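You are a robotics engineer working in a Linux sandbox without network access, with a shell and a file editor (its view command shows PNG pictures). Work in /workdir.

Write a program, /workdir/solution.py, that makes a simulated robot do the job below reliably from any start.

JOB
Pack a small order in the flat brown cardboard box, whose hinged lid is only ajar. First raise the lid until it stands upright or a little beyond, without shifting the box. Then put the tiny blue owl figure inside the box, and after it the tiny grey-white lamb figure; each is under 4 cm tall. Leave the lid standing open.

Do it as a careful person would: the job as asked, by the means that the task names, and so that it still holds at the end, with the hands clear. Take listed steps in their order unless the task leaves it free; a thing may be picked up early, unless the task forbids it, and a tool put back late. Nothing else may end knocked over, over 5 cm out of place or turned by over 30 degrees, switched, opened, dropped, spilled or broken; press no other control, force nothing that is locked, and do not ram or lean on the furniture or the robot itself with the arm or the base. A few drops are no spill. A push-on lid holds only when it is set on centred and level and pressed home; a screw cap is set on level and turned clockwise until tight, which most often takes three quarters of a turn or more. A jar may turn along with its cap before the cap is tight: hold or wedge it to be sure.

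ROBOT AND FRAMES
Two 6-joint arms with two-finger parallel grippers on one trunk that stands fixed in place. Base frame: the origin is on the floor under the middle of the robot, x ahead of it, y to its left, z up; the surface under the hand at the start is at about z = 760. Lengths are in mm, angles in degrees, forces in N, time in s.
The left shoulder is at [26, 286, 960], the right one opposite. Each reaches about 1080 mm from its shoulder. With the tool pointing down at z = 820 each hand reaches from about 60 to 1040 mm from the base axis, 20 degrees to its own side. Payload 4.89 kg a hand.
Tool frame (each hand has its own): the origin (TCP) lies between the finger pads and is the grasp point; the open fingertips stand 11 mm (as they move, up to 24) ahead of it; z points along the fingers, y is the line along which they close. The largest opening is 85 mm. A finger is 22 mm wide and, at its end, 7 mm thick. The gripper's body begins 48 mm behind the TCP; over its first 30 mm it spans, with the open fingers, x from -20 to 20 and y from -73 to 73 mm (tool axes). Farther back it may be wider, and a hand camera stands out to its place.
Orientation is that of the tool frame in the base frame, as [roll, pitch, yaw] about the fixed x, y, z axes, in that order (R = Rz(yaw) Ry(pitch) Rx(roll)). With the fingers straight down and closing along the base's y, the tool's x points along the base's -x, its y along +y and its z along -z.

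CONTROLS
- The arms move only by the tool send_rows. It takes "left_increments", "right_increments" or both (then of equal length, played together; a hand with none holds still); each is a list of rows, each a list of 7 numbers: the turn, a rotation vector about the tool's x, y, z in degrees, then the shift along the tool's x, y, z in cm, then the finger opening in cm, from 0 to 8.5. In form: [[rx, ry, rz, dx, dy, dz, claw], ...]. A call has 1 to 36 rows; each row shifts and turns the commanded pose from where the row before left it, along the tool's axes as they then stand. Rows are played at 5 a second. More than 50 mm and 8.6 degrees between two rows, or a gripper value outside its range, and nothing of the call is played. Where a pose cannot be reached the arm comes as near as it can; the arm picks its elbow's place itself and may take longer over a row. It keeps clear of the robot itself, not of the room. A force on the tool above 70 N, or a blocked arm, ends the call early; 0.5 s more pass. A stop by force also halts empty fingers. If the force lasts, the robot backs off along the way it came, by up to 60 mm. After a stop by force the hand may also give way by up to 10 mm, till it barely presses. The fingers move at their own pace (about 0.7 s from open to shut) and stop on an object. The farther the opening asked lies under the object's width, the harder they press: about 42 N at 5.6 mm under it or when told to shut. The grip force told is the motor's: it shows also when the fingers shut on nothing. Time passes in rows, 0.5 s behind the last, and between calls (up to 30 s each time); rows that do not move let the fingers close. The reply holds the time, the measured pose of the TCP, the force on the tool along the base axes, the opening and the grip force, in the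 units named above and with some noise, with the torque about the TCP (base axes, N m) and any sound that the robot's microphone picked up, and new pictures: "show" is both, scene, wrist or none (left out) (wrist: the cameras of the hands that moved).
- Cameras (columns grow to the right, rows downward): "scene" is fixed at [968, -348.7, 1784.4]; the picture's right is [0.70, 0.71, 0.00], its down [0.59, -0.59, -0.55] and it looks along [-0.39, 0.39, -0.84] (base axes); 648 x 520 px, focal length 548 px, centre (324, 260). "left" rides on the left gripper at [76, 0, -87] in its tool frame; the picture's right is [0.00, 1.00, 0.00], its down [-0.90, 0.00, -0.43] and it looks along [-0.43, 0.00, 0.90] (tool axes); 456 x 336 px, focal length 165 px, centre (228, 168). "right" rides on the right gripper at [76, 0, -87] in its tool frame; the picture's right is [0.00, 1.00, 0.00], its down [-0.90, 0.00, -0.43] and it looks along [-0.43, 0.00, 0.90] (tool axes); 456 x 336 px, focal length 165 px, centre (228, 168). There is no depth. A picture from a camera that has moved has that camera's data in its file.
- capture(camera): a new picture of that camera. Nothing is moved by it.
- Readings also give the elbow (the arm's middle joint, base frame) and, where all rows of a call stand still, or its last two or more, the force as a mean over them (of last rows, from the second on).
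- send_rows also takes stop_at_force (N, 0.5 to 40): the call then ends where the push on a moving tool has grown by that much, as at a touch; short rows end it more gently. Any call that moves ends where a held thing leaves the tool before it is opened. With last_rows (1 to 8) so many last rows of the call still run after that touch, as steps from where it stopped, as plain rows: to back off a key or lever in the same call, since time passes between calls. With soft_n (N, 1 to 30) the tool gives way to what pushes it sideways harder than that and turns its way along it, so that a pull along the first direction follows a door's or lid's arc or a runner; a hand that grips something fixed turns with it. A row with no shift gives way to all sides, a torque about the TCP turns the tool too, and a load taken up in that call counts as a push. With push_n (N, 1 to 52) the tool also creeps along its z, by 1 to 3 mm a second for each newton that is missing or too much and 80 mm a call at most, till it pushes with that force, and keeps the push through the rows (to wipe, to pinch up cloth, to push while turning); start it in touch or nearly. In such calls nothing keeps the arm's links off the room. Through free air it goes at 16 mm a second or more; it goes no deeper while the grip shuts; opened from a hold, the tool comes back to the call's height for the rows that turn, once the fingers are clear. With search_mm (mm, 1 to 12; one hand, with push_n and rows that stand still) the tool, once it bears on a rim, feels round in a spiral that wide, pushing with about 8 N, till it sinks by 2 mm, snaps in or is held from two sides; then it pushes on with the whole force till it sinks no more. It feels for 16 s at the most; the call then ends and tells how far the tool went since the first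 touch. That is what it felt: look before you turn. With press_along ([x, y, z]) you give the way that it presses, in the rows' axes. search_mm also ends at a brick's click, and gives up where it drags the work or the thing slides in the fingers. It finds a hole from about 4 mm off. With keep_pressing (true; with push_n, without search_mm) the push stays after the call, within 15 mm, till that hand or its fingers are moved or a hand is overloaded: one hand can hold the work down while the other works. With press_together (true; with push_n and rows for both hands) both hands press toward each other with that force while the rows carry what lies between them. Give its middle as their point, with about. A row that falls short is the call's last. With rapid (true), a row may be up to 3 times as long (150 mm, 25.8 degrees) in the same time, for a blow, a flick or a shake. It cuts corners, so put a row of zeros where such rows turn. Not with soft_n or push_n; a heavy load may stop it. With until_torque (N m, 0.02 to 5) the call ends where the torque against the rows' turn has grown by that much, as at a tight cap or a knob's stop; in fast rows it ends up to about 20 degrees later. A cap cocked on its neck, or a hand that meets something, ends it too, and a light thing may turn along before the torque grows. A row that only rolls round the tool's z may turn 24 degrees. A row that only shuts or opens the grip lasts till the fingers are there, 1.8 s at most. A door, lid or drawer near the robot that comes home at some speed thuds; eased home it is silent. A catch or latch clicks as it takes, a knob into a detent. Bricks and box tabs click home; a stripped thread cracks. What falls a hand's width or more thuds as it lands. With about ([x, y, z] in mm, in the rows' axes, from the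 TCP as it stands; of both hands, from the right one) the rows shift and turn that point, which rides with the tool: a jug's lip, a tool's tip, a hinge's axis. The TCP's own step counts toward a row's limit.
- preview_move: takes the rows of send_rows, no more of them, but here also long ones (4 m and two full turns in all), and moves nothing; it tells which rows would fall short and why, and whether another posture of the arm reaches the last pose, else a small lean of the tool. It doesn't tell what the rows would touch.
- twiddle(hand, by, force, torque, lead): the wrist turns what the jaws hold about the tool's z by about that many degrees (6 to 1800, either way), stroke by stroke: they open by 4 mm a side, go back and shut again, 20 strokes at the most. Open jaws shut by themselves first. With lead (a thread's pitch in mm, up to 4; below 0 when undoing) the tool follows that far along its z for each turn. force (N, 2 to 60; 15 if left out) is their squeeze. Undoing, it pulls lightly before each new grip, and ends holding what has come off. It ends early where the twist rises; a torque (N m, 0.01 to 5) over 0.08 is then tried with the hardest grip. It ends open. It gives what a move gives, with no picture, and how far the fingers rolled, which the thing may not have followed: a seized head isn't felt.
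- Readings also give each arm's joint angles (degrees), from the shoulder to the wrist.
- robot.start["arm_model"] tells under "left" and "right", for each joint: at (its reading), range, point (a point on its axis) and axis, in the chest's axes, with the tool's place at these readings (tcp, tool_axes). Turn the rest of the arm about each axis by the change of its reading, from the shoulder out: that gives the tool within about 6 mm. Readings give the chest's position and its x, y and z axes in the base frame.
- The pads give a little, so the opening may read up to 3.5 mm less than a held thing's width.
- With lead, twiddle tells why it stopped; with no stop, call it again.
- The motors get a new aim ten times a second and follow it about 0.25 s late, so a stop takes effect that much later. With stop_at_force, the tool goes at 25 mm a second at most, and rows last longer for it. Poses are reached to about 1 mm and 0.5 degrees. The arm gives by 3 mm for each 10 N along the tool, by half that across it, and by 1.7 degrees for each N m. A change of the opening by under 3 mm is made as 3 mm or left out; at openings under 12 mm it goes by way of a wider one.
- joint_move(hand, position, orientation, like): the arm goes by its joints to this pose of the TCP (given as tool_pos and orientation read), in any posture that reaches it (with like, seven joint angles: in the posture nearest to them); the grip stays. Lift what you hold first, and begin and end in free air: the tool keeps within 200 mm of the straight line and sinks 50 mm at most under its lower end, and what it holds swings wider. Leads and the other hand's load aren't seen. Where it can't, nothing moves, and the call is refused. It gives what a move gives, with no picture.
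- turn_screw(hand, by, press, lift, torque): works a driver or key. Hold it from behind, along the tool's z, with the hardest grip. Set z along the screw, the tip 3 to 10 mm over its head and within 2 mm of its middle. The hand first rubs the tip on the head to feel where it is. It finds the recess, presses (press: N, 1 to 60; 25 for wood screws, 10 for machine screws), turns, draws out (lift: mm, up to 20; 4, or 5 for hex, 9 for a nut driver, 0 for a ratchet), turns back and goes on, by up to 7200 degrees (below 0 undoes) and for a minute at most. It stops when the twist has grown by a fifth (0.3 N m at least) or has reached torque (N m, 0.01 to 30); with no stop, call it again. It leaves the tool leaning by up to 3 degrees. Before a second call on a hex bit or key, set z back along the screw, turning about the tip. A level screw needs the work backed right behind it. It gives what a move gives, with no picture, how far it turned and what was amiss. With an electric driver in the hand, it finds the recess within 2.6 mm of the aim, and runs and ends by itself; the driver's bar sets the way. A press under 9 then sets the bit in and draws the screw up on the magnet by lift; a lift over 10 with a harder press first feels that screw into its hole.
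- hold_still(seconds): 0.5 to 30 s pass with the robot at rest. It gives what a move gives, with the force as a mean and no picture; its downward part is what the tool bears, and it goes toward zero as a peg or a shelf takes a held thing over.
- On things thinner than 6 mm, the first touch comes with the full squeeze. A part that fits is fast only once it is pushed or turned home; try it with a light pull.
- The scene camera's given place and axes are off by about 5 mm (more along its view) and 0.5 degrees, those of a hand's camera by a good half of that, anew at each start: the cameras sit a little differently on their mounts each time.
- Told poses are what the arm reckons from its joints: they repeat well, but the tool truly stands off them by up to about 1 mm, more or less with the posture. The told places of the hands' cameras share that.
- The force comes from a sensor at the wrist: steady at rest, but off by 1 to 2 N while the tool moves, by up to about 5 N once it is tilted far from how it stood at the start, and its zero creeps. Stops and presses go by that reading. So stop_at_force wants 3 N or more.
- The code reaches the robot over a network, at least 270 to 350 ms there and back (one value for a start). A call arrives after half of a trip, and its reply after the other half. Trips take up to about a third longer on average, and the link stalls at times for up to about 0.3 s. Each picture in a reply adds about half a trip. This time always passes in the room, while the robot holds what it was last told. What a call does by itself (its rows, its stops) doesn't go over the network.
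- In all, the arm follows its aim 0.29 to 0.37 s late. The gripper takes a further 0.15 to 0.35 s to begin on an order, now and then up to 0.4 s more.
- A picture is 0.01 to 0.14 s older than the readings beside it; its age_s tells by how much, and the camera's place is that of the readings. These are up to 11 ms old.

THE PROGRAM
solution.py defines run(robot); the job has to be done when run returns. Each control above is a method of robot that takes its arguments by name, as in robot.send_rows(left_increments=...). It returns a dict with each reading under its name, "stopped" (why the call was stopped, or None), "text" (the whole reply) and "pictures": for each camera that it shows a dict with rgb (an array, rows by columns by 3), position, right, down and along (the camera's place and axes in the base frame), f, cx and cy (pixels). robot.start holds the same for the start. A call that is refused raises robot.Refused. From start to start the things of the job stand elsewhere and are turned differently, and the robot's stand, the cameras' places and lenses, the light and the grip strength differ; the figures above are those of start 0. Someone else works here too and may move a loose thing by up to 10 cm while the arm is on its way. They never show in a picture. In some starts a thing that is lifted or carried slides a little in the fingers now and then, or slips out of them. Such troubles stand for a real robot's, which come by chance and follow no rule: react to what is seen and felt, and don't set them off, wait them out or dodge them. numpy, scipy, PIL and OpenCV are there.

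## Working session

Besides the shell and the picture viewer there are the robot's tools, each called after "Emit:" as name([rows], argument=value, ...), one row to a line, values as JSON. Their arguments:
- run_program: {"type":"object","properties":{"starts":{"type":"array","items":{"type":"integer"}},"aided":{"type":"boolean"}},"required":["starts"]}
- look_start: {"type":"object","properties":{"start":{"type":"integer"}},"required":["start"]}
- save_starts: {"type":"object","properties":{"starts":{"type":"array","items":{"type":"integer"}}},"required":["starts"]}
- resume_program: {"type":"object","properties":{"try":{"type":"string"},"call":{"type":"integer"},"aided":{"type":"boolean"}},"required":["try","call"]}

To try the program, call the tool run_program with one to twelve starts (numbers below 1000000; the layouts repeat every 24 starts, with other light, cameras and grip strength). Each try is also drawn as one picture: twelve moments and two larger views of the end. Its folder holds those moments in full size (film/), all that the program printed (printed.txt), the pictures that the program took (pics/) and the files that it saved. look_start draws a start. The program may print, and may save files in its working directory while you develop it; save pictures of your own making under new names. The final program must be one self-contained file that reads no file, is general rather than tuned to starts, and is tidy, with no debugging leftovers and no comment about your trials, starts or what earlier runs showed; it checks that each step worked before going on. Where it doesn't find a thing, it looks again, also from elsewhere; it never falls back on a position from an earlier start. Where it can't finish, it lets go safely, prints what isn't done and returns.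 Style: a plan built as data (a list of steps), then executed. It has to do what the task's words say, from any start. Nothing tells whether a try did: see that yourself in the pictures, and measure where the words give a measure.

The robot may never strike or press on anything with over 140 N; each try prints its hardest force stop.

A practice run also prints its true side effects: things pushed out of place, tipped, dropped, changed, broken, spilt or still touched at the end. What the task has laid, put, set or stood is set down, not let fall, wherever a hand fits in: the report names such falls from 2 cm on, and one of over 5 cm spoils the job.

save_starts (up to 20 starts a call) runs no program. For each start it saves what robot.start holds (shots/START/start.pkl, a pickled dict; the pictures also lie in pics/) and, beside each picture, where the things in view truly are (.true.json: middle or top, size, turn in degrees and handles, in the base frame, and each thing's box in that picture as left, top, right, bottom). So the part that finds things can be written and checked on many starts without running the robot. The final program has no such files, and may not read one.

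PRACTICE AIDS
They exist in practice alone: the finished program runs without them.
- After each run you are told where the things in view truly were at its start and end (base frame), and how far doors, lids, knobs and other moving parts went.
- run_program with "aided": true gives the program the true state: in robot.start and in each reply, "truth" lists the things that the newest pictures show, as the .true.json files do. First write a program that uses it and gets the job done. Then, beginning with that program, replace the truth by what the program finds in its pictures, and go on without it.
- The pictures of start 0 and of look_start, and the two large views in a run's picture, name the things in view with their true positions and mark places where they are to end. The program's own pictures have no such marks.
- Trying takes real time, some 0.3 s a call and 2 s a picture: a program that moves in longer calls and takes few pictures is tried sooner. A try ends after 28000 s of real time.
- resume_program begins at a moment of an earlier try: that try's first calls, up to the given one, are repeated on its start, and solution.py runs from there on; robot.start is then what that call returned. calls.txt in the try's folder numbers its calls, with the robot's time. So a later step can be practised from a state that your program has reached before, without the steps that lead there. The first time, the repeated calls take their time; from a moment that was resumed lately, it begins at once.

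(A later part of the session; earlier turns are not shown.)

Emit:
run_program(starts=[112,113,114,115,116,117,118,119,120,121,122,123])

```text
start 112: the program ran to its end; ended at 298 s after 115 calls; force stops 0; side effects: none; picture: runs/019_start112/film.png
truly, at the start (base frame, mm): mailer lid middle [327.0, 22.0, 857.0], turned to 23.6 degrees (shut 0.0, open 115.0); owl figure middle [869.0, 82.0, 777.0], turned -148.0 degrees; mailer box top [326.0, 23.0, 762.0], turned 43.0 degrees; lamb figure middle [990.0, -30.0, 779.0], turned -120.0 degrees; postal scale middle [610.0, -360.0, 769.0], turned -90.0 degrees; flamingo pencil pouch flap middle [640.0, 222.0, 773.0], turned to -0.0 degrees (shut 0.0, open 40.0); postal scale tare button middle [524.0, -415.0, 779.0], slid to -0.0 (shut 0.0, open 2.0); toy brick box middle [659.0, 398.0, 775.0], turned -170.0 degrees; square highlighter middle [681.0, 350.0, 767.0], turned 87.0 degrees; square highlighter middle [691.0, 338.0, 767.0], turned 88.0 degrees; wrapped leopard purse middle [702.0, 288.0, 772.0], turned -90.0 degrees
truly, at the end (base frame, mm): mailer lid middle [256.0, 97.0, 914.0], turned to 101.1 degrees (shut 0.0, open 115.0); owl figure middle [356.0, 38.0, 780.0], turned -48.0 degrees; mailer box top [326.0, 23.0, 762.0], turned 43.0 degrees; lamb figure middle [283.0, -9.0, 782.0], turned 0.0 degrees; postal scale middle [610.0, -360.0, 769.0], turned -90.0 degrees; postal scale tare button middle [524.0, -415.0, 779.0], slid to -0.0 (shut 0.0, open 2.0); flamingo pencil pouch flap middle [640.0, 222.0, 773.0], turned to -0.0 degrees (shut 0.0, open 40.0); toy brick box middle [659.0, 398.0, 775.0], turned -170.0 degrees; square highlighter middle [681.0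, 350.0, 767.0], turned 87.0 degrees; square highlighter middle [691.0, 338.0, 767.0], turned 88.0 degrees; wrapped leopard purse middle [702.0, 288.0, 772.0], turned -90.0 degrees
truly, parts that move: mailer lid turns from 0 (shut) to 115 (open) degrees: 23.6 at the start, 23.6 to 101.1 on the way, 101.1 at the end; flamingo pencil pouch flap turns from 0 (shut) to 40 (open) degrees: -0 at the start, -0 to -0 on the way, -0 at the end; postal scale tare button slides from 0 (shut) to 2 (open) mm: -0 at the start, -0 to -0 on the way, -0 at the end; mesh zip pouch flap turns from 0 (shut) to 40 (open) degrees: -0 at the start, -0 to -0 on the way, -0 at the end; mesh zip pouch zip slider slides from 0 (shut) to 181 (open) mm: 0 at the start, 0 to 0 on the way, -0 at the end; small spray bottle trigger turns from 0 (shut) to 20 (open) degrees: -0 at the start, -0 to -0 on the way, -0 at the end; start key slides from 0 (shut) to 2 (open) mm: -0 at the start, -0 to -0 on the way, -0 at the end; curing lamp tray slides from 0 (shut) to 115 (open) mm: 0 at the start, 0 to 0 on the way, 0 at the end
The order is packed.

start 113: the program ran to its end; ended at 350 s after 151 calls; force stops 0; side effects: none; picture: runs/019_start113/film.png
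truly, at the start (base frame, mm): mailer lid middle [418.0, -77.0, 857.0], turned to 23.6 degrees (shut 0.0, open 115.0); owl figure middle [869.0, 32.0, 777.0], turned -148.0 degrees; lamb figure middle [886.0, -83.0, 779.0], turned 23.0 degrees; flamingo pencil pouch flap middle [640.0, 172.0, 773.0], turned to -0.0 degrees (shut 0.0, open 40.0); flamingo pencil pouch zip slider middle [696.0, 269.0, 785.0], slid to 0.0 (shut 0.0, open 209.0); square highlighter middle [681.0, 301.0, 767.0], turned 87.0 degrees; square highlighter middle [691.0, 288.0, 767.0], turned 88.0 degrees; toy brick box middle [659.0, 348.0, 775.0], turned -170.0 degrees; wrapped leopard purse middle [702.0, 238.0, 772.0], turned -90.0 degrees; highlighter cap middle [726.0, 298.0, 769.0], turned 87.0 degrees; highlighter cap middle [739.0, 286.0, 769.0], turned 88.0 degrees; gem painting kit middle [717.0, 111.0, 770.0], turned -90.0 degrees; postal scale tare button middle [524.0, -465.0, 779.0], slid to -0.0 (shut 0.0, open 2.0); postal scale middle [610.0, -410.0, 769.0], turned -90.0 degrees; beaded pen middle [781.0, 170.0, 773.0], turned -108.0 degrees; satin pouch middle [761.0, 130.0, 762.0], turned -90.0 degrees
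truly, at the end (base frame, mm): mailer lid middle [384.0, 18.0, 914.0], turned to 99.8 degrees (shut 0.0, open 115.0); owl figure middle [390.0, -92.0, 772.0], turned -145.0 degrees; mailer box top [417.0, -75.0, 762.0], turned 20.0 degrees; lamb figure middle [426.0, -52.0, 772.0], turned 68.0 degrees; flamingo pencil pouch flap middle [640.0, 172.0, 773.0], turned to -0.0 degrees (shut 0.0, open 40.0); flamingo pencil pouch zip slider middle [696.0, 269.0, 785.0], slid to 0.0 (shut 0.0, open 209.0); square highlighter middle [681.0, 301.0, 767.0], turned 87.0 degrees; square highlighter middle [691.0, 288.0, 767.0], turned 88.0 degrees; toy brick box middle [659.0, 348.0, 775.0], turned -170.0 degrees; wrapped leopard purse middle [702.0, 238.0, 772.0], turned -90.0 degrees; highlighter cap middle [739.0, 286.0, 769.0], turned 88.0 degrees; gem painting kit middle [717.0, 111.0, 770.0], turned -90.0 degrees; postal scale tare button middle [524.0, -465.0, 779.0], slid to -0.0 (shut 0.0, open 2.0); postal scale middle [610.0, -410.0, 769.0], turned -90.0 degrees; beaded pen middle [781.0, 170.0, 773.0], turned -108.0 degrees; satin pouch middle [761.0, 130.0, 762.0], turned -90.0 degrees
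truly, parts that move: mailer lid turns from 0 (shut) to 115 (open) degrees: 23.6 at the start, 23.6 to 99.8 on the way, 99.8 at the end; flamingo pencil pouch flap turns from 0 (shut) to 40 (open) degrees: -0 at the start, -0 to -0 on the way, -0 at the end; flamingo pencil pouch zip slider slides from 0 (shut) to 209 (open) mm: 0 at the start, 0 to 0 on the way, 0 at the end; postal scale tare button slides from 0 (shut) to 2 (open) mm: -0 at the start, -0 to -0 on the way, -0 at the end; mesh zip pouch zip slider slides from 0 (shut) to 181 (open) mm: 0 at the start, 0 to 0 on the way, 0 at the end; mesh zip pouch flap turns from 0 (shut) to 40 (open) degrees: -0 at the start, -0 to -0 on the way, -0 at the end; small spray bottle trigger turns from 0 (shut) to 20 (open) degrees: -0 at the start, -0 to -0 on the way, -0 at the end; start key slides from 0 (shut) to 2 (open) mm: -0 at the start, -0 to -0 on the way, -0 at the end
Trouble while trying to put the owl in the box: the left arm was stopped: stopped in row 13 (left hand): the held thing left the tool; the commanded pose is now the measured one
The owl has slipped out of the fingers.
Trouble while trying to put the lamb in the box: the right arm was stopped: stopped in row 21 (right hand): the held thing left the tool; the commanded pose is now the measured one
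The lamb has slipped out of the fingers.
The lamb fell into the box instead of being set down.
The order is packed.

start 114: the program ran to its end; ended at 298 s after 114 calls; force stops 0; side effects: none; picture: runs/019_start114/film.png
truly, at the start (base frame, mm): mailer lid middle [315.0, -41.0, 857.0], turned to 23.6 degrees (shut 0.0, open 115.0); owl figure middle [869.0, 82.0, 777.0], turned -148.0 degrees; lamb figure middle [939.0, -37.0, 779.0], turned -127.0 degrees; flamingo pencil pouch flap middle [640.0, 222.0, 773.0], turned to -0.0 degrees (shut 0.0, open 40.0); postal scale tare button middle [524.0, -415.0, 779.0], slid to -0.0 (shut 0.0, open 2.0); postal scale middle [610.0, -360.0, 769.0], turned -90.0 degrees
truly, at the end (base frame, mm): mailer lid middle [339.0, -142.0, 914.0], turned to 101.2 degrees (shut 0.0, open 115.0); owl figure middle [341.0, -20.0, 780.0], turned -94.0 degrees; mailer box top [315.0, -43.0, 762.0], turned -166.0 degrees; lamb figure middle [291.0, -59.0, 782.0], turned 163.0 degrees; flamingo pencil pouch flap middle [640.0, 222.0, 773.0], turned to -0.0 degrees (shut 0.0, open 40.0); postal scale tare button middle [524.0, -415.0, 779.0], slid to -0.0 (shut 0.0, open 2.0); postal scale middle [610.0, -360.0, 769.0], turned -90.0 degrees
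truly, parts that move: mailer lid turns from 0 (shut) to 115 (open) degrees: 23.6 at the start, 23.6 to 101.2 on the way, 101.2 at the end; flamingo pencil pouch flap turns from 0 (shut) to 40 (open) degrees: -0 at the start, -0 to -0 on the way, -0 at the end; postal scale tare button slides from 0 (shut) to 2 (open) mm: -0 at the start, -0 to -0 on the way, -0 at the end; mesh zip pouch flap turns from 0 (shut) to 40 (open) degrees: -0 at the start, -0 to -0 on the way, -0 at the end; flamingo pencil pouch zip slider slides from 0 (shut) to 209 (open) mm: 0 at the start, 0 to 0 on the way, 0 at the end; small spray bottle trigger turns from 0 (shut) to 20 (open) degrees: -0 at the start, -0 to -0 on the way, -0 at the end; mesh zip pouch zip slider slides from 0 (shut) to 181 (open) mm: 0 at the start, 0 to 0 on the way, -0 at the end; start key slides from 0 (shut) to 2 (open) mm: -0 at the start, -0 to -0 on the way, -0 at the end
The order is packed.

start 115: the program ran to its end; ended at 300 s after 115 calls; force stops 0; side effects: none; picture: runs/019_start115/film.png
truly, at the start (base frame, mm): mailer lid middle [350.0, -27.0, 857.0], turned to 23.6 degrees (shut 0.0, open 115.0); owl figure middle [869.0, -18.0, 777.0], turned -148.0 degrees; lamb figure middle [991.0, -107.0, 779.0], turned -71.0 degrees
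truly, at the end (base frame, mm): mailer lid middle [265.0, -83.0, 914.0], turned to 99.8 degrees (shut 0.0, open 115.0); owl figure middle [382.0, -42.0, 780.0], turned -77.0 degrees; mailer box top [348.0, -28.0, 762.0], turned 123.0 degrees; lamb figure middle [329.0, -7.0, 782.0], turned 49.0 degrees
truly, parts that move: mailer lid turns from 0 (shut) to 115 (open) degrees: 23.6 at the start, 23.6 to 99.8 on the way, 99.8 at the end; flamingo pencil pouch flap turns from 0 (shut) to 40 (open) degrees: -0 at the start, -0 to -0 on the way, -0 at the end; mesh zip pouch flap turns from 0 (shut) to 40 (open) degrees: -0 at the start, -0 to -0 on the way, -0 at the end; small spray bottle trigger turns from 0 (shut) to 20 (open) degrees: -0 at the start, -0 to -0 on the way, -0 at the end; mesh zip pouch zip slider slides from 0 (shut) to 181 (open) mm: 0 at the start, 0 to 0 on the way, 0 at the end; flamingo pencil pouch zip slider slides from 0 (shut) to 209 (open) mm: 0 at the start, 0 to 0 on the way, 0 at the end; postal scale tare button slides from 0 (shut) to 2 (open) mm: -0 at the start, -0 to -0 on the way, -0 at the end; start key slides from 0 (shut) to 2 (open) mm: -0 at the start, -0 to -0 on the way, -0 at the end
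The order is packed.

start 116: the program ran to its end; ended at 300 s after 115 calls; force stops 0; side effects: none; picture: runs/019_start116/film.png
truly, at the start (base frame, mm): mailer lid middle [559.0, -140.0, 857.0], turned to 23.6 degrees (shut 0.0, open 115.0); owl figure middle [919.0, 32.0, 777.0], turned -148.0 degrees; lamb figure middle [935.0, -94.0, 779.0], turned 51.0 degrees; mailer box middle [561.0, -140.0, 790.0], turned -103.0 degrees
truly, at the end (base frame, mm): mailer lid middle [660.0, -162.0, 914.0], turned to 101.1 degrees (shut 0.0, open 115.0); owl figure middle [586.0, -113.0, 780.0], turned -138.0 degrees; mailer box top [561.0, -140.0, 762.0], turned -103.0 degrees; lamb figure middle [558.0, -174.0, 782.0], turned 29.0 degrees; mailer box middle [561.0, -140.0, 790.0], turned -103.0 degrees
truly, parts that move: mailer lid turns from 0 (shut) to 115 (open) degrees: 23.6 at the start, 23.6 to 101.1 on the way, 101.1 at the end; postal scale tare button slides from 0 (shut) to 2 (open) mm: -0 at the start, -0 to -0 on the way, -0 at the end; flamingo pencil pouch flap turns from 0 (shut) to 40 (open) degrees: -0 at the start, -0 to -0 on the way, -0 at the end; mesh zip pouch flap turns from 0 (shut) to 40 (open) degrees: -0 at the start, -0 to -0 on the way, -0 at the end; mesh zip pouch zip slider slides from 0 (shut) to 181 (open) mm: 0 at the start, 0 to 0 on the way, 0 at the end; flamingo pencil pouch zip slider slides from 0 (shut) to 209 (open) mm: 0 at the start, 0 to 0 on the way, 0 at the end; small spray bottle trigger turns from 0 (shut) to 20 (open) degrees: -0 at the start, -0 to -0 on the way, -0 at the end; start key slides from 0 (shut) to 2 (open) mm: -0 at the start, -0 to -0 on the way, -0 at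 the end
The order is packed.

start 117: the program ran to its end; ended at 297 s after 114 calls; force stops 0; side effects: none; picture: runs/019_start117/film.png
truly, at the start (base frame, mm): mailer lid middle [331.0, -151.0, 857.0], turned to 23.6 degrees (shut 0.0, open 115.0); owl figure middle [869.0, 32.0, 777.0], turned -148.0 degrees; lamb figure middle [908.0, -36.0, 779.0], turned 173.0 degrees; flamingo pencil pouch flap middle [640.0, 172.0, 773.0], turned to -0.0 degrees (shut 0.0, open 40.0); postal scale tare button middle [524.0, -465.0, 779.0], slid to -0.0 (shut 0.0, open 2.0); flamingo pencil pouch zip slider middle [696.0, 269.0, 785.0], slid to 0.0 (shut 0.0, open 209.0); gem painting kit middle [717.0, 111.0, 770.0], turned -90.0 degrees; postal scale middle [610.0, -410.0, 769.0], turned -90.0 degrees; wrapped leopard purse middle [702.0, 238.0, 772.0], turned -90.0 degrees; square highlighter middle [691.0, 288.0, 767.0], turned 88.0 degrees; square highlighter middle [681.0, 301.0, 767.0], turned 87.0 degrees; toy brick box middle [659.0, 348.0, 775.0], turned -170.0 degrees; bead cup middle [590.0, -610.0, 803.0], turned -90.0 degrees; highlighter cap middle [726.0, 298.0, 769.0], turned 87.0 degrees; beaded pen middle [781.0, 170.0, 773.0], turned -108.0 degrees; satin pouch middle [761.0, 130.0, 762.0], turned -90.0 degrees
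truly, at the end (base frame, mm): mailer lid middle [350.0, -50.0, 914.0], turned to 100.8 degrees (shut 0.0, open 115.0); owl figure middle [358.0, -163.0, 771.0], turned -177.0 degrees; mailer box top [331.0, -149.0, 762.0], turned -11.0 degrees; lamb figure middle [278.0, -129.0, 782.0], turned -161.0 degrees; flamingo pencil pouch flap middle [640.0, 172.0, 773.0], turned to -0.0 degrees (shut 0.0, open 40.0); postal scale tare button middle [524.0, -465.0, 779.0], slid to -0.0 (shut 0.0, open 2.0); flamingo pencil pouch zip slider middle [696.0, 269.0, 785.0], slid to 0.0 (shut 0.0, open 209.0); gem painting kit middle [717.0, 111.0, 770.0], turned -90.0 degrees; postal scale middle [610.0, -410.0, 769.0], turned -90.0 degrees; wrapped leopard purse middle [702.0, 238.0, 772.0], turned -90.0 degrees; square highlighter middle [691.0, 288.0, 767.0], turned 88.0 degrees; square highlighter middle [681.0, 301.0, 767.0], turned 87.0 degrees; toy brick box middle [659.0, 348.0, 775.0], turned -170.0 degrees; bead cup middle [590.0, -610.0, 803.0], turned -90.0 degrees; beaded pen middle [781.0, 170.0, 773.0], turned -108.0 degrees; highlighter cap middle [726.0, 298.0, 769.0], turned 87.0 degrees
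truly, parts that move: mailer lid turns from 0 (shut) to 115 (open) degrees: 23.6 at the start, 23.6 to 100.8 on the way, 100.8 at the end; flamingo pencil pouch flap turns from 0 (shut) to 40 (open) degrees: -0 at the start, -0 to -0 on the way, -0 at the end; postal scale tare button slides from 0 (shut) to 2 (open) mm: -0 at the start, -0 to -0 on the way, -0 at the end; flamingo pencil pouch zip slider slides from 0 (shut) to 209 (open) mm: 0 at the start, 0 to 0 on the way, 0 at the end; mesh zip pouch flap turns from 0 (shut) to 40 (open) degrees: -0 at the start, -0 to -0 on the way, -0 at the end; mesh zip pouch zip slider slides from 0 (shut) to 181 (open) mm: 0 at the start, 0 to 0 on the way, -0 at the end; small spray bottle trigger turns from 0 (shut) to 20 (open) degrees: -0 at the start, -0 to -0 on the way, -0 at the end; start key slides from 0 (shut) to 2 (open) mm: -0 at the start, -0 to -0 on the way, -0 at the end
The order is packed.

start 118: the program ran to its end; ended at 296 s after 115 calls; force stops 0; side effects: none; picture: runs/019_start118/film.png
truly, at the start (base frame, mm): mailer lid middle [560.0, -209.0, 857.0], turned to 23.6 degrees (shut 0.0, open 115.0); owl figure middle [869.0, 32.0, 777.0], turned -148.0 degrees; mailer box top [560.0, -211.0, 762.0], turned -178.0 degrees; lamb figure middle [917.0, -85.0, 779.0], turned -93.0 degrees; flamingo pencil pouch flap middle [640.0, 172.0, 773.0], turned to -0.0 degrees (shut 0.0, open 40.0); mailer box middle [560.0, -211.0, 790.0], turned -178.0 degrees
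truly, at the end (base frame, mm): mailer lid middle [564.0, -311.0, 914.0], turned to 100.3 degrees (shut 0.0, open 115.0); owl figure middle [589.0, -179.0, 780.0], turned -98.0 degrees; mailer box top [560.0, -211.0, 762.0], turned -178.0 degrees; lamb figure middle [534.0, -222.0, 782.0], turned -162.0 degrees; flamingo pencil pouch flap middle [640.0, 172.0, 773.0], turned to -0.0 degrees (shut 0.0, open 40.0); mailer box middle [560.0, -211.0, 790.0], turned -178.0 degrees
truly, parts that move: mailer lid turns from 0 (shut) to 115 (open) degrees: 23.6 at the start, 23.6 to 100.3 on the way, 100.3 at the end; flamingo pencil pouch flap turns from 0 (shut) to 40 (open) degrees: -0 at the start, -0 to -0 on the way, -0 at the end; mesh zip pouch flap turns from 0 (shut) to 40 (open) degrees: -0 at the start, -0 to -0 on the way, -0 at the end; mesh zip pouch zip slider slides from 0 (shut) to 181 (open) mm: 0 at the start, 0 to 0 on the way, -0 at the end; small spray bottle trigger turns from 0 (shut) to 20 (open) degrees: -0 at the start, -0 to -0 on the way, -0 at the end; postal scale tare button slides from 0 (shut) to 2 (open) mm: -0 at the start, -0 to -0 on the way, -0 at the end; flamingo pencil pouch zip slider slides from 0 (shut) to 209 (open) mm: 0 at the start, 0 to 0 on the way, 0 at the end; start key slides from 0 (shut) to 2 (open) mm: -0 at the start, -0 to -0 on the way, -0 at the end
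The order is packed.

start 119: the program ran to its end; ended at 296 s after 115 calls; force stops 0; side effects: none; picture: runs/019_start119/film.png
truly, at the start (base frame, mm): mailer lid middle [443.0, -107.0, 857.0], turned to 23.6 degrees (shut 0.0, open 115.0); owl figure middle [869.0, 82.0, 777.0], turned -148.0 degrees; mailer box top [442.0, -108.0, 762.0], turned 136.0 degrees; lamb figure middle [960.0, -34.0, 779.0], turned 130.0 degrees
truly, at the end (base frame, mm): mailer lid middle [372.0, -180.0, 914.0], turned to 100.6 degrees (shut 0.0, open 115.0); owl figure middle [469.0, -127.0, 780.0], turned -148.0 degrees; mailer box top [442.0, -108.0, 762.0], turned 136.0 degrees; lamb figure middle [439.0, -72.0, 782.0], turned 40.0 degrees
truly, parts that move: mailer lid turns from 0 (shut) to 115 (open) degrees: 23.6 at the start, 23.6 to 100.6 on the way, 100.6 at the end; flamingo pencil pouch flap turns from 0 (shut) to 40 (open) degrees: -0 at the start, -0 to -0 on the way, -0 at the end; mesh zip pouch flap turns from 0 (shut) to 40 (open) degrees: -0 at the start, -0 to -0 on the way, -0 at the end; postal scale tare button slides from 0 (shut) to 2 (open) mm: -0 at the start, -0 to -0 on the way, -0 at the end; small spray bottle trigger turns from 0 (shut) to 20 (open) degrees: -0 at the start, -0 to -0 on the way, -0 at the end; mesh zip pouch zip slider slides from 0 (shut) to 181 (open) mm: 0 at the start, 0 to 0 on the way, 0 at the end; start key slides from 0 (shut) to 2 (open) mm: -0 at the start, -0 to -0 on the way, -0 at the end; curing lamp tray slides from 0 (shut) to 115 (open) mm: 0 at the start, 0 to 0 on the way, 0 at the end
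The order is packed.

start 120: the program ran to its end; ended at 295 s after 114 calls; force stops 0; side effects: none; picture: runs/019_start120/film.png
truly, at the start (base frame, mm): mailer lid middle [388.0, -19.0, 857.0], turned to 23.6 degrees (shut 0.0, open 115.0); owl figure middle [919.0, 82.0, 777.0], turned -148.0 degrees; lamb figure middle [977.0, 7.0, 779.0], turned -130.0 degrees; postal scale tare button middle [574.0, -415.0, 779.0], slid to -0.0 (shut 0.0, open 2.0); postal scale middle [660.0, -360.0, 769.0], turned -90.0 degrees; flamingo pencil pouch flap middle [690.0, 222.0, 773.0], turned to -0.0 degrees (shut 0.0, open 40.0); flamingo pencil pouch zip slider middle [746.0, 319.0, 785.0], slid to 0.0 (shut 0.0, open 209.0)
truly, at the end (base frame, mm): mailer lid middle [488.0, -45.0, 914.0], turned to 101.5 degrees (shut 0.0, open 115.0); owl figure middle [394.0, 14.0, 780.0], turned -138.0 degrees; mailer box top [390.0, -19.0, 762.0], turned -105.0 degrees; lamb figure middle [394.0, -49.0, 782.0], turned 129.0 degrees; postal scale tare button middle [574.0, -415.0, 779.0], slid to -0.0 (shut 0.0, open 2.0); postal scale middle [660.0, -360.0, 769.0], turned -90.0 degrees; flamingo pencil pouch flap middle [690.0, 222.0, 773.0], turned to -0.0 degrees (shut 0.0, open 40.0); flamingo pencil pouch zip slider middle [746.0, 319.0, 785.0], slid to 0.0 (shut 0.0, open 209.0)
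truly, parts that move: mailer lid turns from 0 (shut) to 115 (open) degrees: 23.6 at the start, 23.6 to 101.5 on the way, 101.5 at the end; postal scale tare button slides from 0 (shut) to 2 (open) mm: -0 at the start, -0 to -0 on the way, -0 at the end; flamingo pencil pouch flap turns from 0 (shut) to 40 (open) degrees: -0 at the start, -0 to -0 on the way, -0 at the end; flamingo pencil pouch zip slider slides from 0 (shut) to 209 (open) mm: 0 at the start, 0 to 0 on the way, 0 at the end; mesh zip pouch flap turns from 0 (shut) to 40 (open) degrees: -0 at the start, -0 to -0 on the way, -0 at the end; mesh zip pouch zip slider slides from 0 (shut) to 181 (open) mm: 0 at the start, 0 to 0 on the way, 0 at the end; small spray bottle trigger turns from 0 (shut) to 20 (open) degrees: -0 at the start, -0 to -0 on the way, -0 at the end
The order is packed.

start 121: the program ran to its end; ended at 296 s after 114 calls; force stops 0; side effects: none; picture: runs/019_start121/film.png
truly, at the start (base frame, mm): mailer lid middle [337.0, -70.0, 857.0], turned to 23.6 degrees (shut 0.0, open 115.0); owl figure middle [869.0, 32.0, 777.0], turned -148.0 degrees; lamb figure middle [902.0, -90.0, 779.0], turned -145.0 degrees; flamingo pencil pouch flap middle [640.0, 172.0, 773.0], turned to -0.0 degrees (shut 0.0, open 40.0); flamingo pencil pouch zip slider middle [696.0, 269.0, 785.0], slid to 0.0 (shut 0.0, open 209.0); wrapped leopard purse middle [702.0, 238.0, 772.0], turned -90.0 degrees; square highlighter middle [691.0, 288.0, 767.0], turned 88.0 degrees; square highlighter middle [681.0, 300.0, 767.0], turned 87.0 degrees; gem painting kit middle [717.0, 110.0, 770.0], turned -90.0 degrees; toy brick box middle [659.0, 348.0, 775.0], turned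 -170.0 degrees; postal scale middle [610.0, -410.0, 769.0], turned -90.0 degrees; postal scale tare button middle [524.0, -465.0, 779.0], slid to -0.0 (shut 0.0, open 2.0)
truly, at the end (base frame, mm): mailer lid middle [430.0, -23.0, 914.0], turned to 101.3 degrees (shut 0.0, open 115.0); owl figure middle [333.0, -44.0, 780.0], turned -168.0 degrees; mailer box top [339.0, -69.0, 762.0], turned -64.0 degrees; lamb figure middle [357.0, -97.0, 782.0], turned -144.0 degrees; flamingo pencil pouch flap middle [640.0, 172.0, 773.0], turned to -0.0 degrees (shut 0.0, open 40.0); flamingo pencil pouch zip slider middle [696.0, 269.0, 785.0], slid to 0.0 (shut 0.0, open 209.0); wrapped leopard purse middle [702.0, 238.0, 772.0], turned -90.0 degrees; square highlighter middle [691.0, 288.0, 767.0], turned 88.0 degrees; square highlighter middle [681.0, 300.0, 767.0], turned 87.0 degrees; gem painting kit middle [717.0, 110.0, 770.0], turned -90.0 degrees; toy brick box middle [659.0, 348.0, 775.0], turned -170.0 degrees; postal scale middle [610.0, -410.0, 769.0], turned -90.0 degrees; postal scale tare button middle [524.0, -465.0, 779.0], slid to -0.0 (shut 0.0, open 2.0)
truly, parts that move: mailer lid turns from 0 (shut) to 115 (open) degrees: 23.6 at the start, 23.6 to 101.3 on the way, 101.3 at the end; flamingo pencil pouch flap turns from 0 (shut) to 40 (open) degrees: -0 at the start, -0 to -0 on the way, -0 at the end; flamingo pencil pouch zip slider slides from 0 (shut) to 209 (open) mm: 0 at the start, 0 to 0 on the way, 0 at the end; postal scale tare button slides from 0 (shut) to 2 (open) mm: -0 at the start, -0 to -0 on the way, -0 at the end; mesh zip pouch flap turns from 0 (shut) to 40 (open) degrees: -0 at the start, -0 to -0 on the way, -0 at the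 end; small spray bottle trigger turns from 0 (shut) to 20 (open) degrees: -0 at the start, -0 to -0 on the way, -0 at the end; mesh zip pouch zip slider slides from 0 (shut) to 181 (open) mm: 0 at the start, 0 to 0 on the way, 0 at the end; start key slides from 0 (shut) to 2 (open) mm: -0 at the start, -0 to -0 on the way, -0 at the end
The order is packed.

start 122: the program ran to its end; ended at 292 s after 114 calls; force stops 0; side effects: none; picture: runs/019_start122/film.png
truly, at the start (base frame, mm): mailer lid middle [426.0, -73.0, 857.0], turned to 23.6 degrees (shut 0.0, open 115.0); owl figure middle [869.0, 132.0, 777.0], turned -148.0 degrees; lamb figure middle [1035.0, 130.0, 779.0], turned -152.0 degrees; flamingo pencil pouch flap middle [640.0, 272.0, 773.0], turned to -0.0 degrees (shut 0.0, open 40.0); mailer box middle [426.0, -71.0, 790.0], turned -10.0 degrees; gem painting kit middle [717.0, 211.0, 770.0], turned -90.0 degrees
truly, at the end (base frame, mm): mailer lid middle [444.0, 28.0, 914.0], turned to 100.9 degrees (shut 0.0, open 115.0); owl figure middle [394.0, -85.0, 780.0], turned -58.0 degrees; mailer box top [426.0, -71.0, 762.0], turned -10.0 degrees; lamb figure middle [468.0, -84.0, 782.0], turned 17.0 degrees; flamingo pencil pouch flap middle [640.0, 272.0, 773.0], turned to -0.0 degrees (shut 0.0, open 40.0); mailer box middle [426.0, -71.0, 790.0], turned -10.0 degrees
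truly, parts that move: mailer lid turns from 0 (shut) to 115 (open) degrees: 23.6 at the start, 23.6 to 100.9 on the way, 100.9 at the end; flamingo pencil pouch flap turns from 0 (shut) to 40 (open) degrees: -0 at the start, -0 to -0 on the way, -0 at the end; postal scale tare button slides from 0 (shut) to 2 (open) mm: -0 at the start, -0 to -0 on the way, -0 at the end; mesh zip pouch zip slider slides from 0 (shut) to 181 (open) mm: 0 at the start, 0 to 0 on the way, 0 at the end; mesh zip pouch flap turns from 0 (shut) to 40 (open) degrees: -0 at the start, -0 to -0 on the way, -0 at the end; small spray bottle trigger turns from 0 (shut) to 20 (open) degrees: -0 at the start, -0 to -0 on the way, -0 at the end; notebook cover turns from 0 (shut) to 180 (open) degrees: 180 at the start, 180 to 180 on the way, 180 at the end
The order is packed.

start 123: the program ran to its end; ended at 285 s after 113 calls; force stops 0; side effects: none; picture: runs/019_start123/film.png
truly, at the start (base frame, mm): mailer lid middle [446.0, -87.0, 857.0], turned to 23.6 degrees (shut 0.0, open 115.0); owl figure middle [869.0, 132.0, 777.0], turned -148.0 degrees; lamb figure middle [1019.0, 147.0, 779.0], turned 163.0 degrees; postal scale tare button middle [524.0, -365.0, 779.0], slid to -0.0 (shut 0.0, open 2.0); flamingo pencil pouch flap middle [640.0, 272.0, 773.0], turned to -0.0 degrees (shut 0.0, open 40.0); postal scale middle [610.0, -310.0, 769.0], turned -90.0 degrees
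truly, at the end (base frame, mm): mailer lid middle [497.0, 5.0, 914.0], turned to 102.2 degrees (shut 0.0, open 115.0); owl figure middle [413.0, -84.0, 780.0], turned -78.0 degrees; mailer box top [447.0, -85.0, 762.0], turned -29.0 degrees; lamb figure middle [461.0, -131.0, 782.0], turned -148.0 degrees; postal scale tare button middle [524.0, -365.0, 779.0], slid to -0.0 (shut 0.0, open 2.0); flamingo pencil pouch flap middle [640.0, 272.0, 773.0], turned to -0.0 degrees (shut 0.0, open 40.0); postal scale middle [610.0, -310.0, 769.0], turned -90.0 degrees
truly, parts that move: mailer lid turns from 0 (shut) to 115 (open) degrees: 23.6 at the start, 23.6 to 102.2 on the way, 102.2 at the end; postal scale tare button slides from 0 (shut) to 2 (open) mm: -0 at the start, -0 to -0 on the way, -0 at the end; flamingo pencil pouch flap turns from 0 (shut) to 40 (open) degrees: -0 at the start, -0 to -0 on the way, -0 at the end; mesh zip pouch zip slider slides from 0 (shut) to 181 (open) mm: 0 at the start, 0 to 0 on the way, 0 at the end; mesh zip pouch flap turns from 0 (shut) to 40 (open) degrees: -0 at the start, -0 to -0 on the way, -0 at the end; small spray bottle trigger turns from 0 (shut) to 20 (open) degrees: -0 at the start, -0 to -0 on the way, -0 at the end; notebook cover turns from 0 (shut) to 180 (open) degrees: 180 at the start, 180 to 180 on the way, 180 at the end
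The order is packed.
```

```bash
cd /workdir && wc -l solution.py && python3 -m pyflakes solution.py; grep -n -i -E "truth|open\(|pickle|\.true|start [0-9]" solution.py | head; ls runs | tail -15; ls runs/019_start113; echo ---; cat runs/019_start113/printed.txt; echo ---; cat runs/019_start117/printed.txt
```

```text
1435 solution.py
018_start73
018_start74
018_start75
019_start112
019_start113
019_start114
019_start115
019_start116
019_start117
019_start118
019_start119
019_start120
019_start121
019_start122
019_start123
calls.txt
film
film.png
pics
printed.txt
solution.py
---
Trouble while trying to put the owl in the box: the left arm was stopped: stopped in row 13 (left hand): the held thing left the tool; the commanded pose is now the measured one
The owl has slipped out of the fingers.
Trouble while trying to put the lamb in the box: the right arm was stopped: stopped in row 21 (right hand): the held thing left the tool; the commanded pose is now the measured one
The lamb has slipped out of the fingers.
The lamb fell into the box instead of being set down.
The order is packed.
---
The order is packed.
python3.13: No module named pyflakes
```

View /workdir/runs/019_start113/film.png

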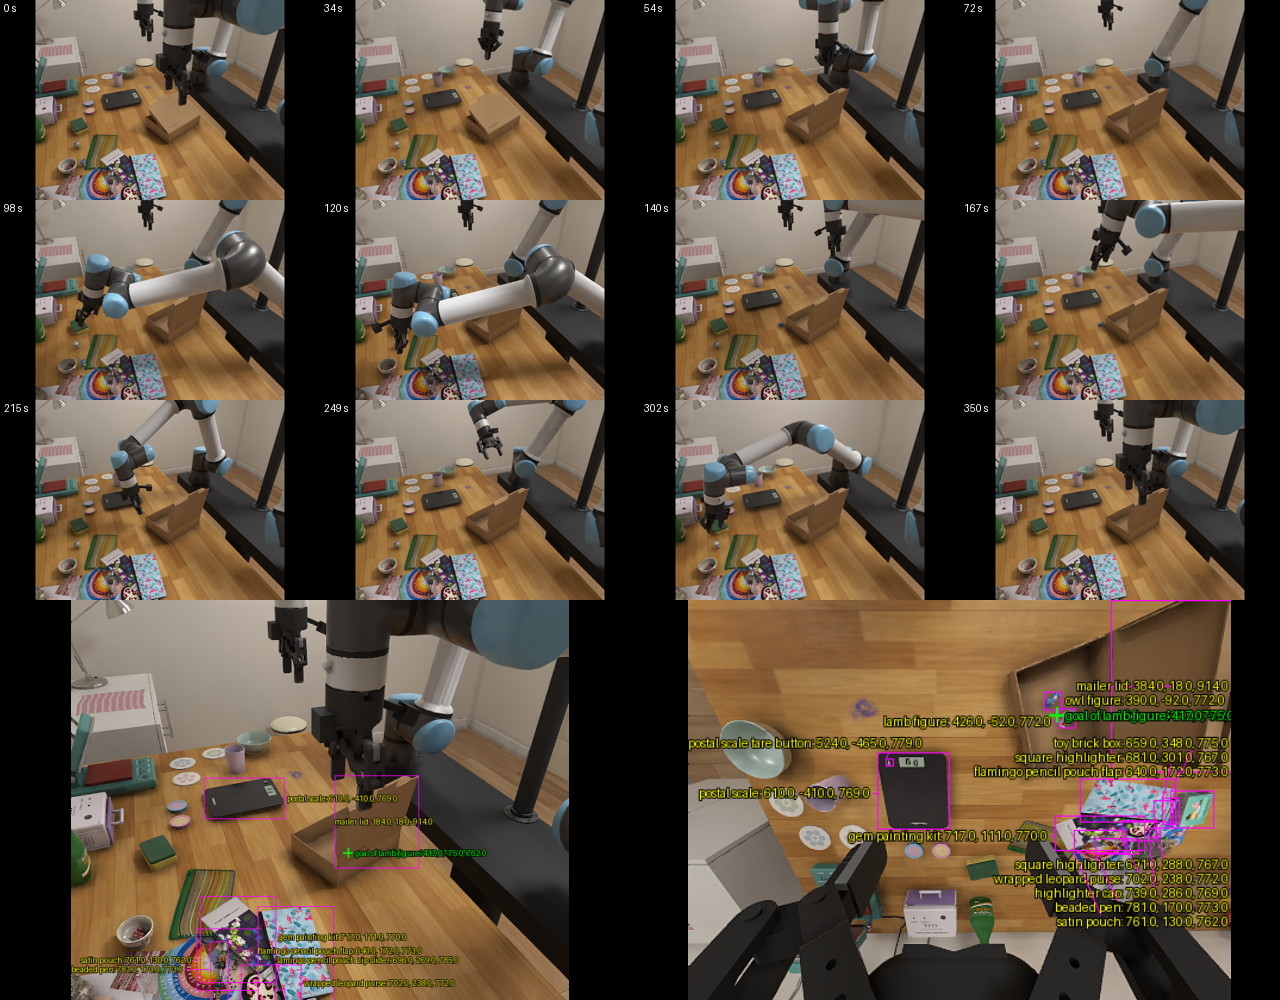

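View /workdir/runs/019_start117/film.png

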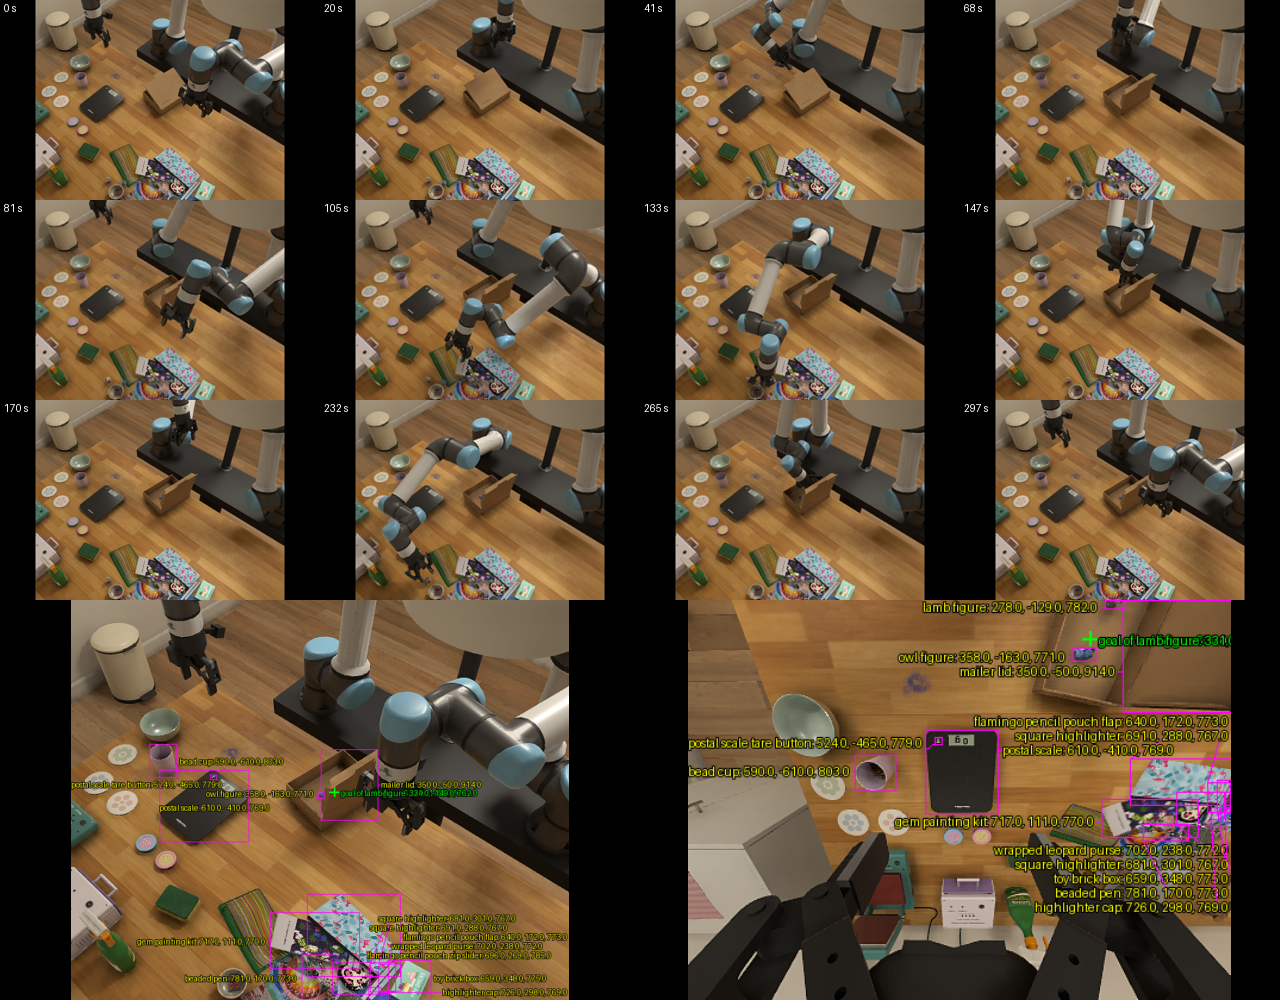

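```bash
cd /workdir && cmp solution.py runs/019_start113/solution.py && echo same; for s in $(seq 112 123); do echo "== $s: $(tr '\n' '|' < runs/019_start$s/printed.txt | cut -c1-200)"; done; python3 -c "import ast;ast.parse(open('solution.py').read());print('parses')"; tail -30 runs/019_start113/calls.txt | cut -c1-200
```

```text
same
== 112: The order is packed.|
== 113: Trouble while trying to put the owl in the box: the left arm was stopped: stopped in row 13 (left hand): the held thing left the tool; the commanded pose is now the measured one|The owl has slipped ou
== 114: The order is packed.|
== 115: The order is packed.|
== 116: The order is packed.|
== 117: The order is packed.|
== 118: The order is packed.|
== 119: The order is packed.|
== 120: The order is packed.|
== 121: The order is packed.|
== 122: The order is packed.|
== 123: The order is packed.|
parses
122 282.6 s capture
123 284.5 s send_rows
124 284.9 s capture
125 286.8 s send_rows
126 287.1 s capture
127 294.0 s send_rows
128 302.3 s send_rows
129 304.1 s send_rows
130 306.2 s send_rows
131 306.5 s capture
132 309.9 s send_rows
133 311.9 s send_rows
134 314.0 s send_rows
135 314.3 s capture
136 314.9 s capture
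137 323.8 s send_rows
138 326.0 s send_rows
139 328.6 s send_rows
140 328.9 s capture
141 331.1 s send_rows
142 331.4 s capture
143 333.6 s send_rows
144 334.0 s capture
145 334.5 s capture
146 339.1 s send_rows
147 339.7 s capture
148 341.7 s send_rows
149 342.0 s capture
150 346.8 s send_rows
151 350.1 s send_rows
```

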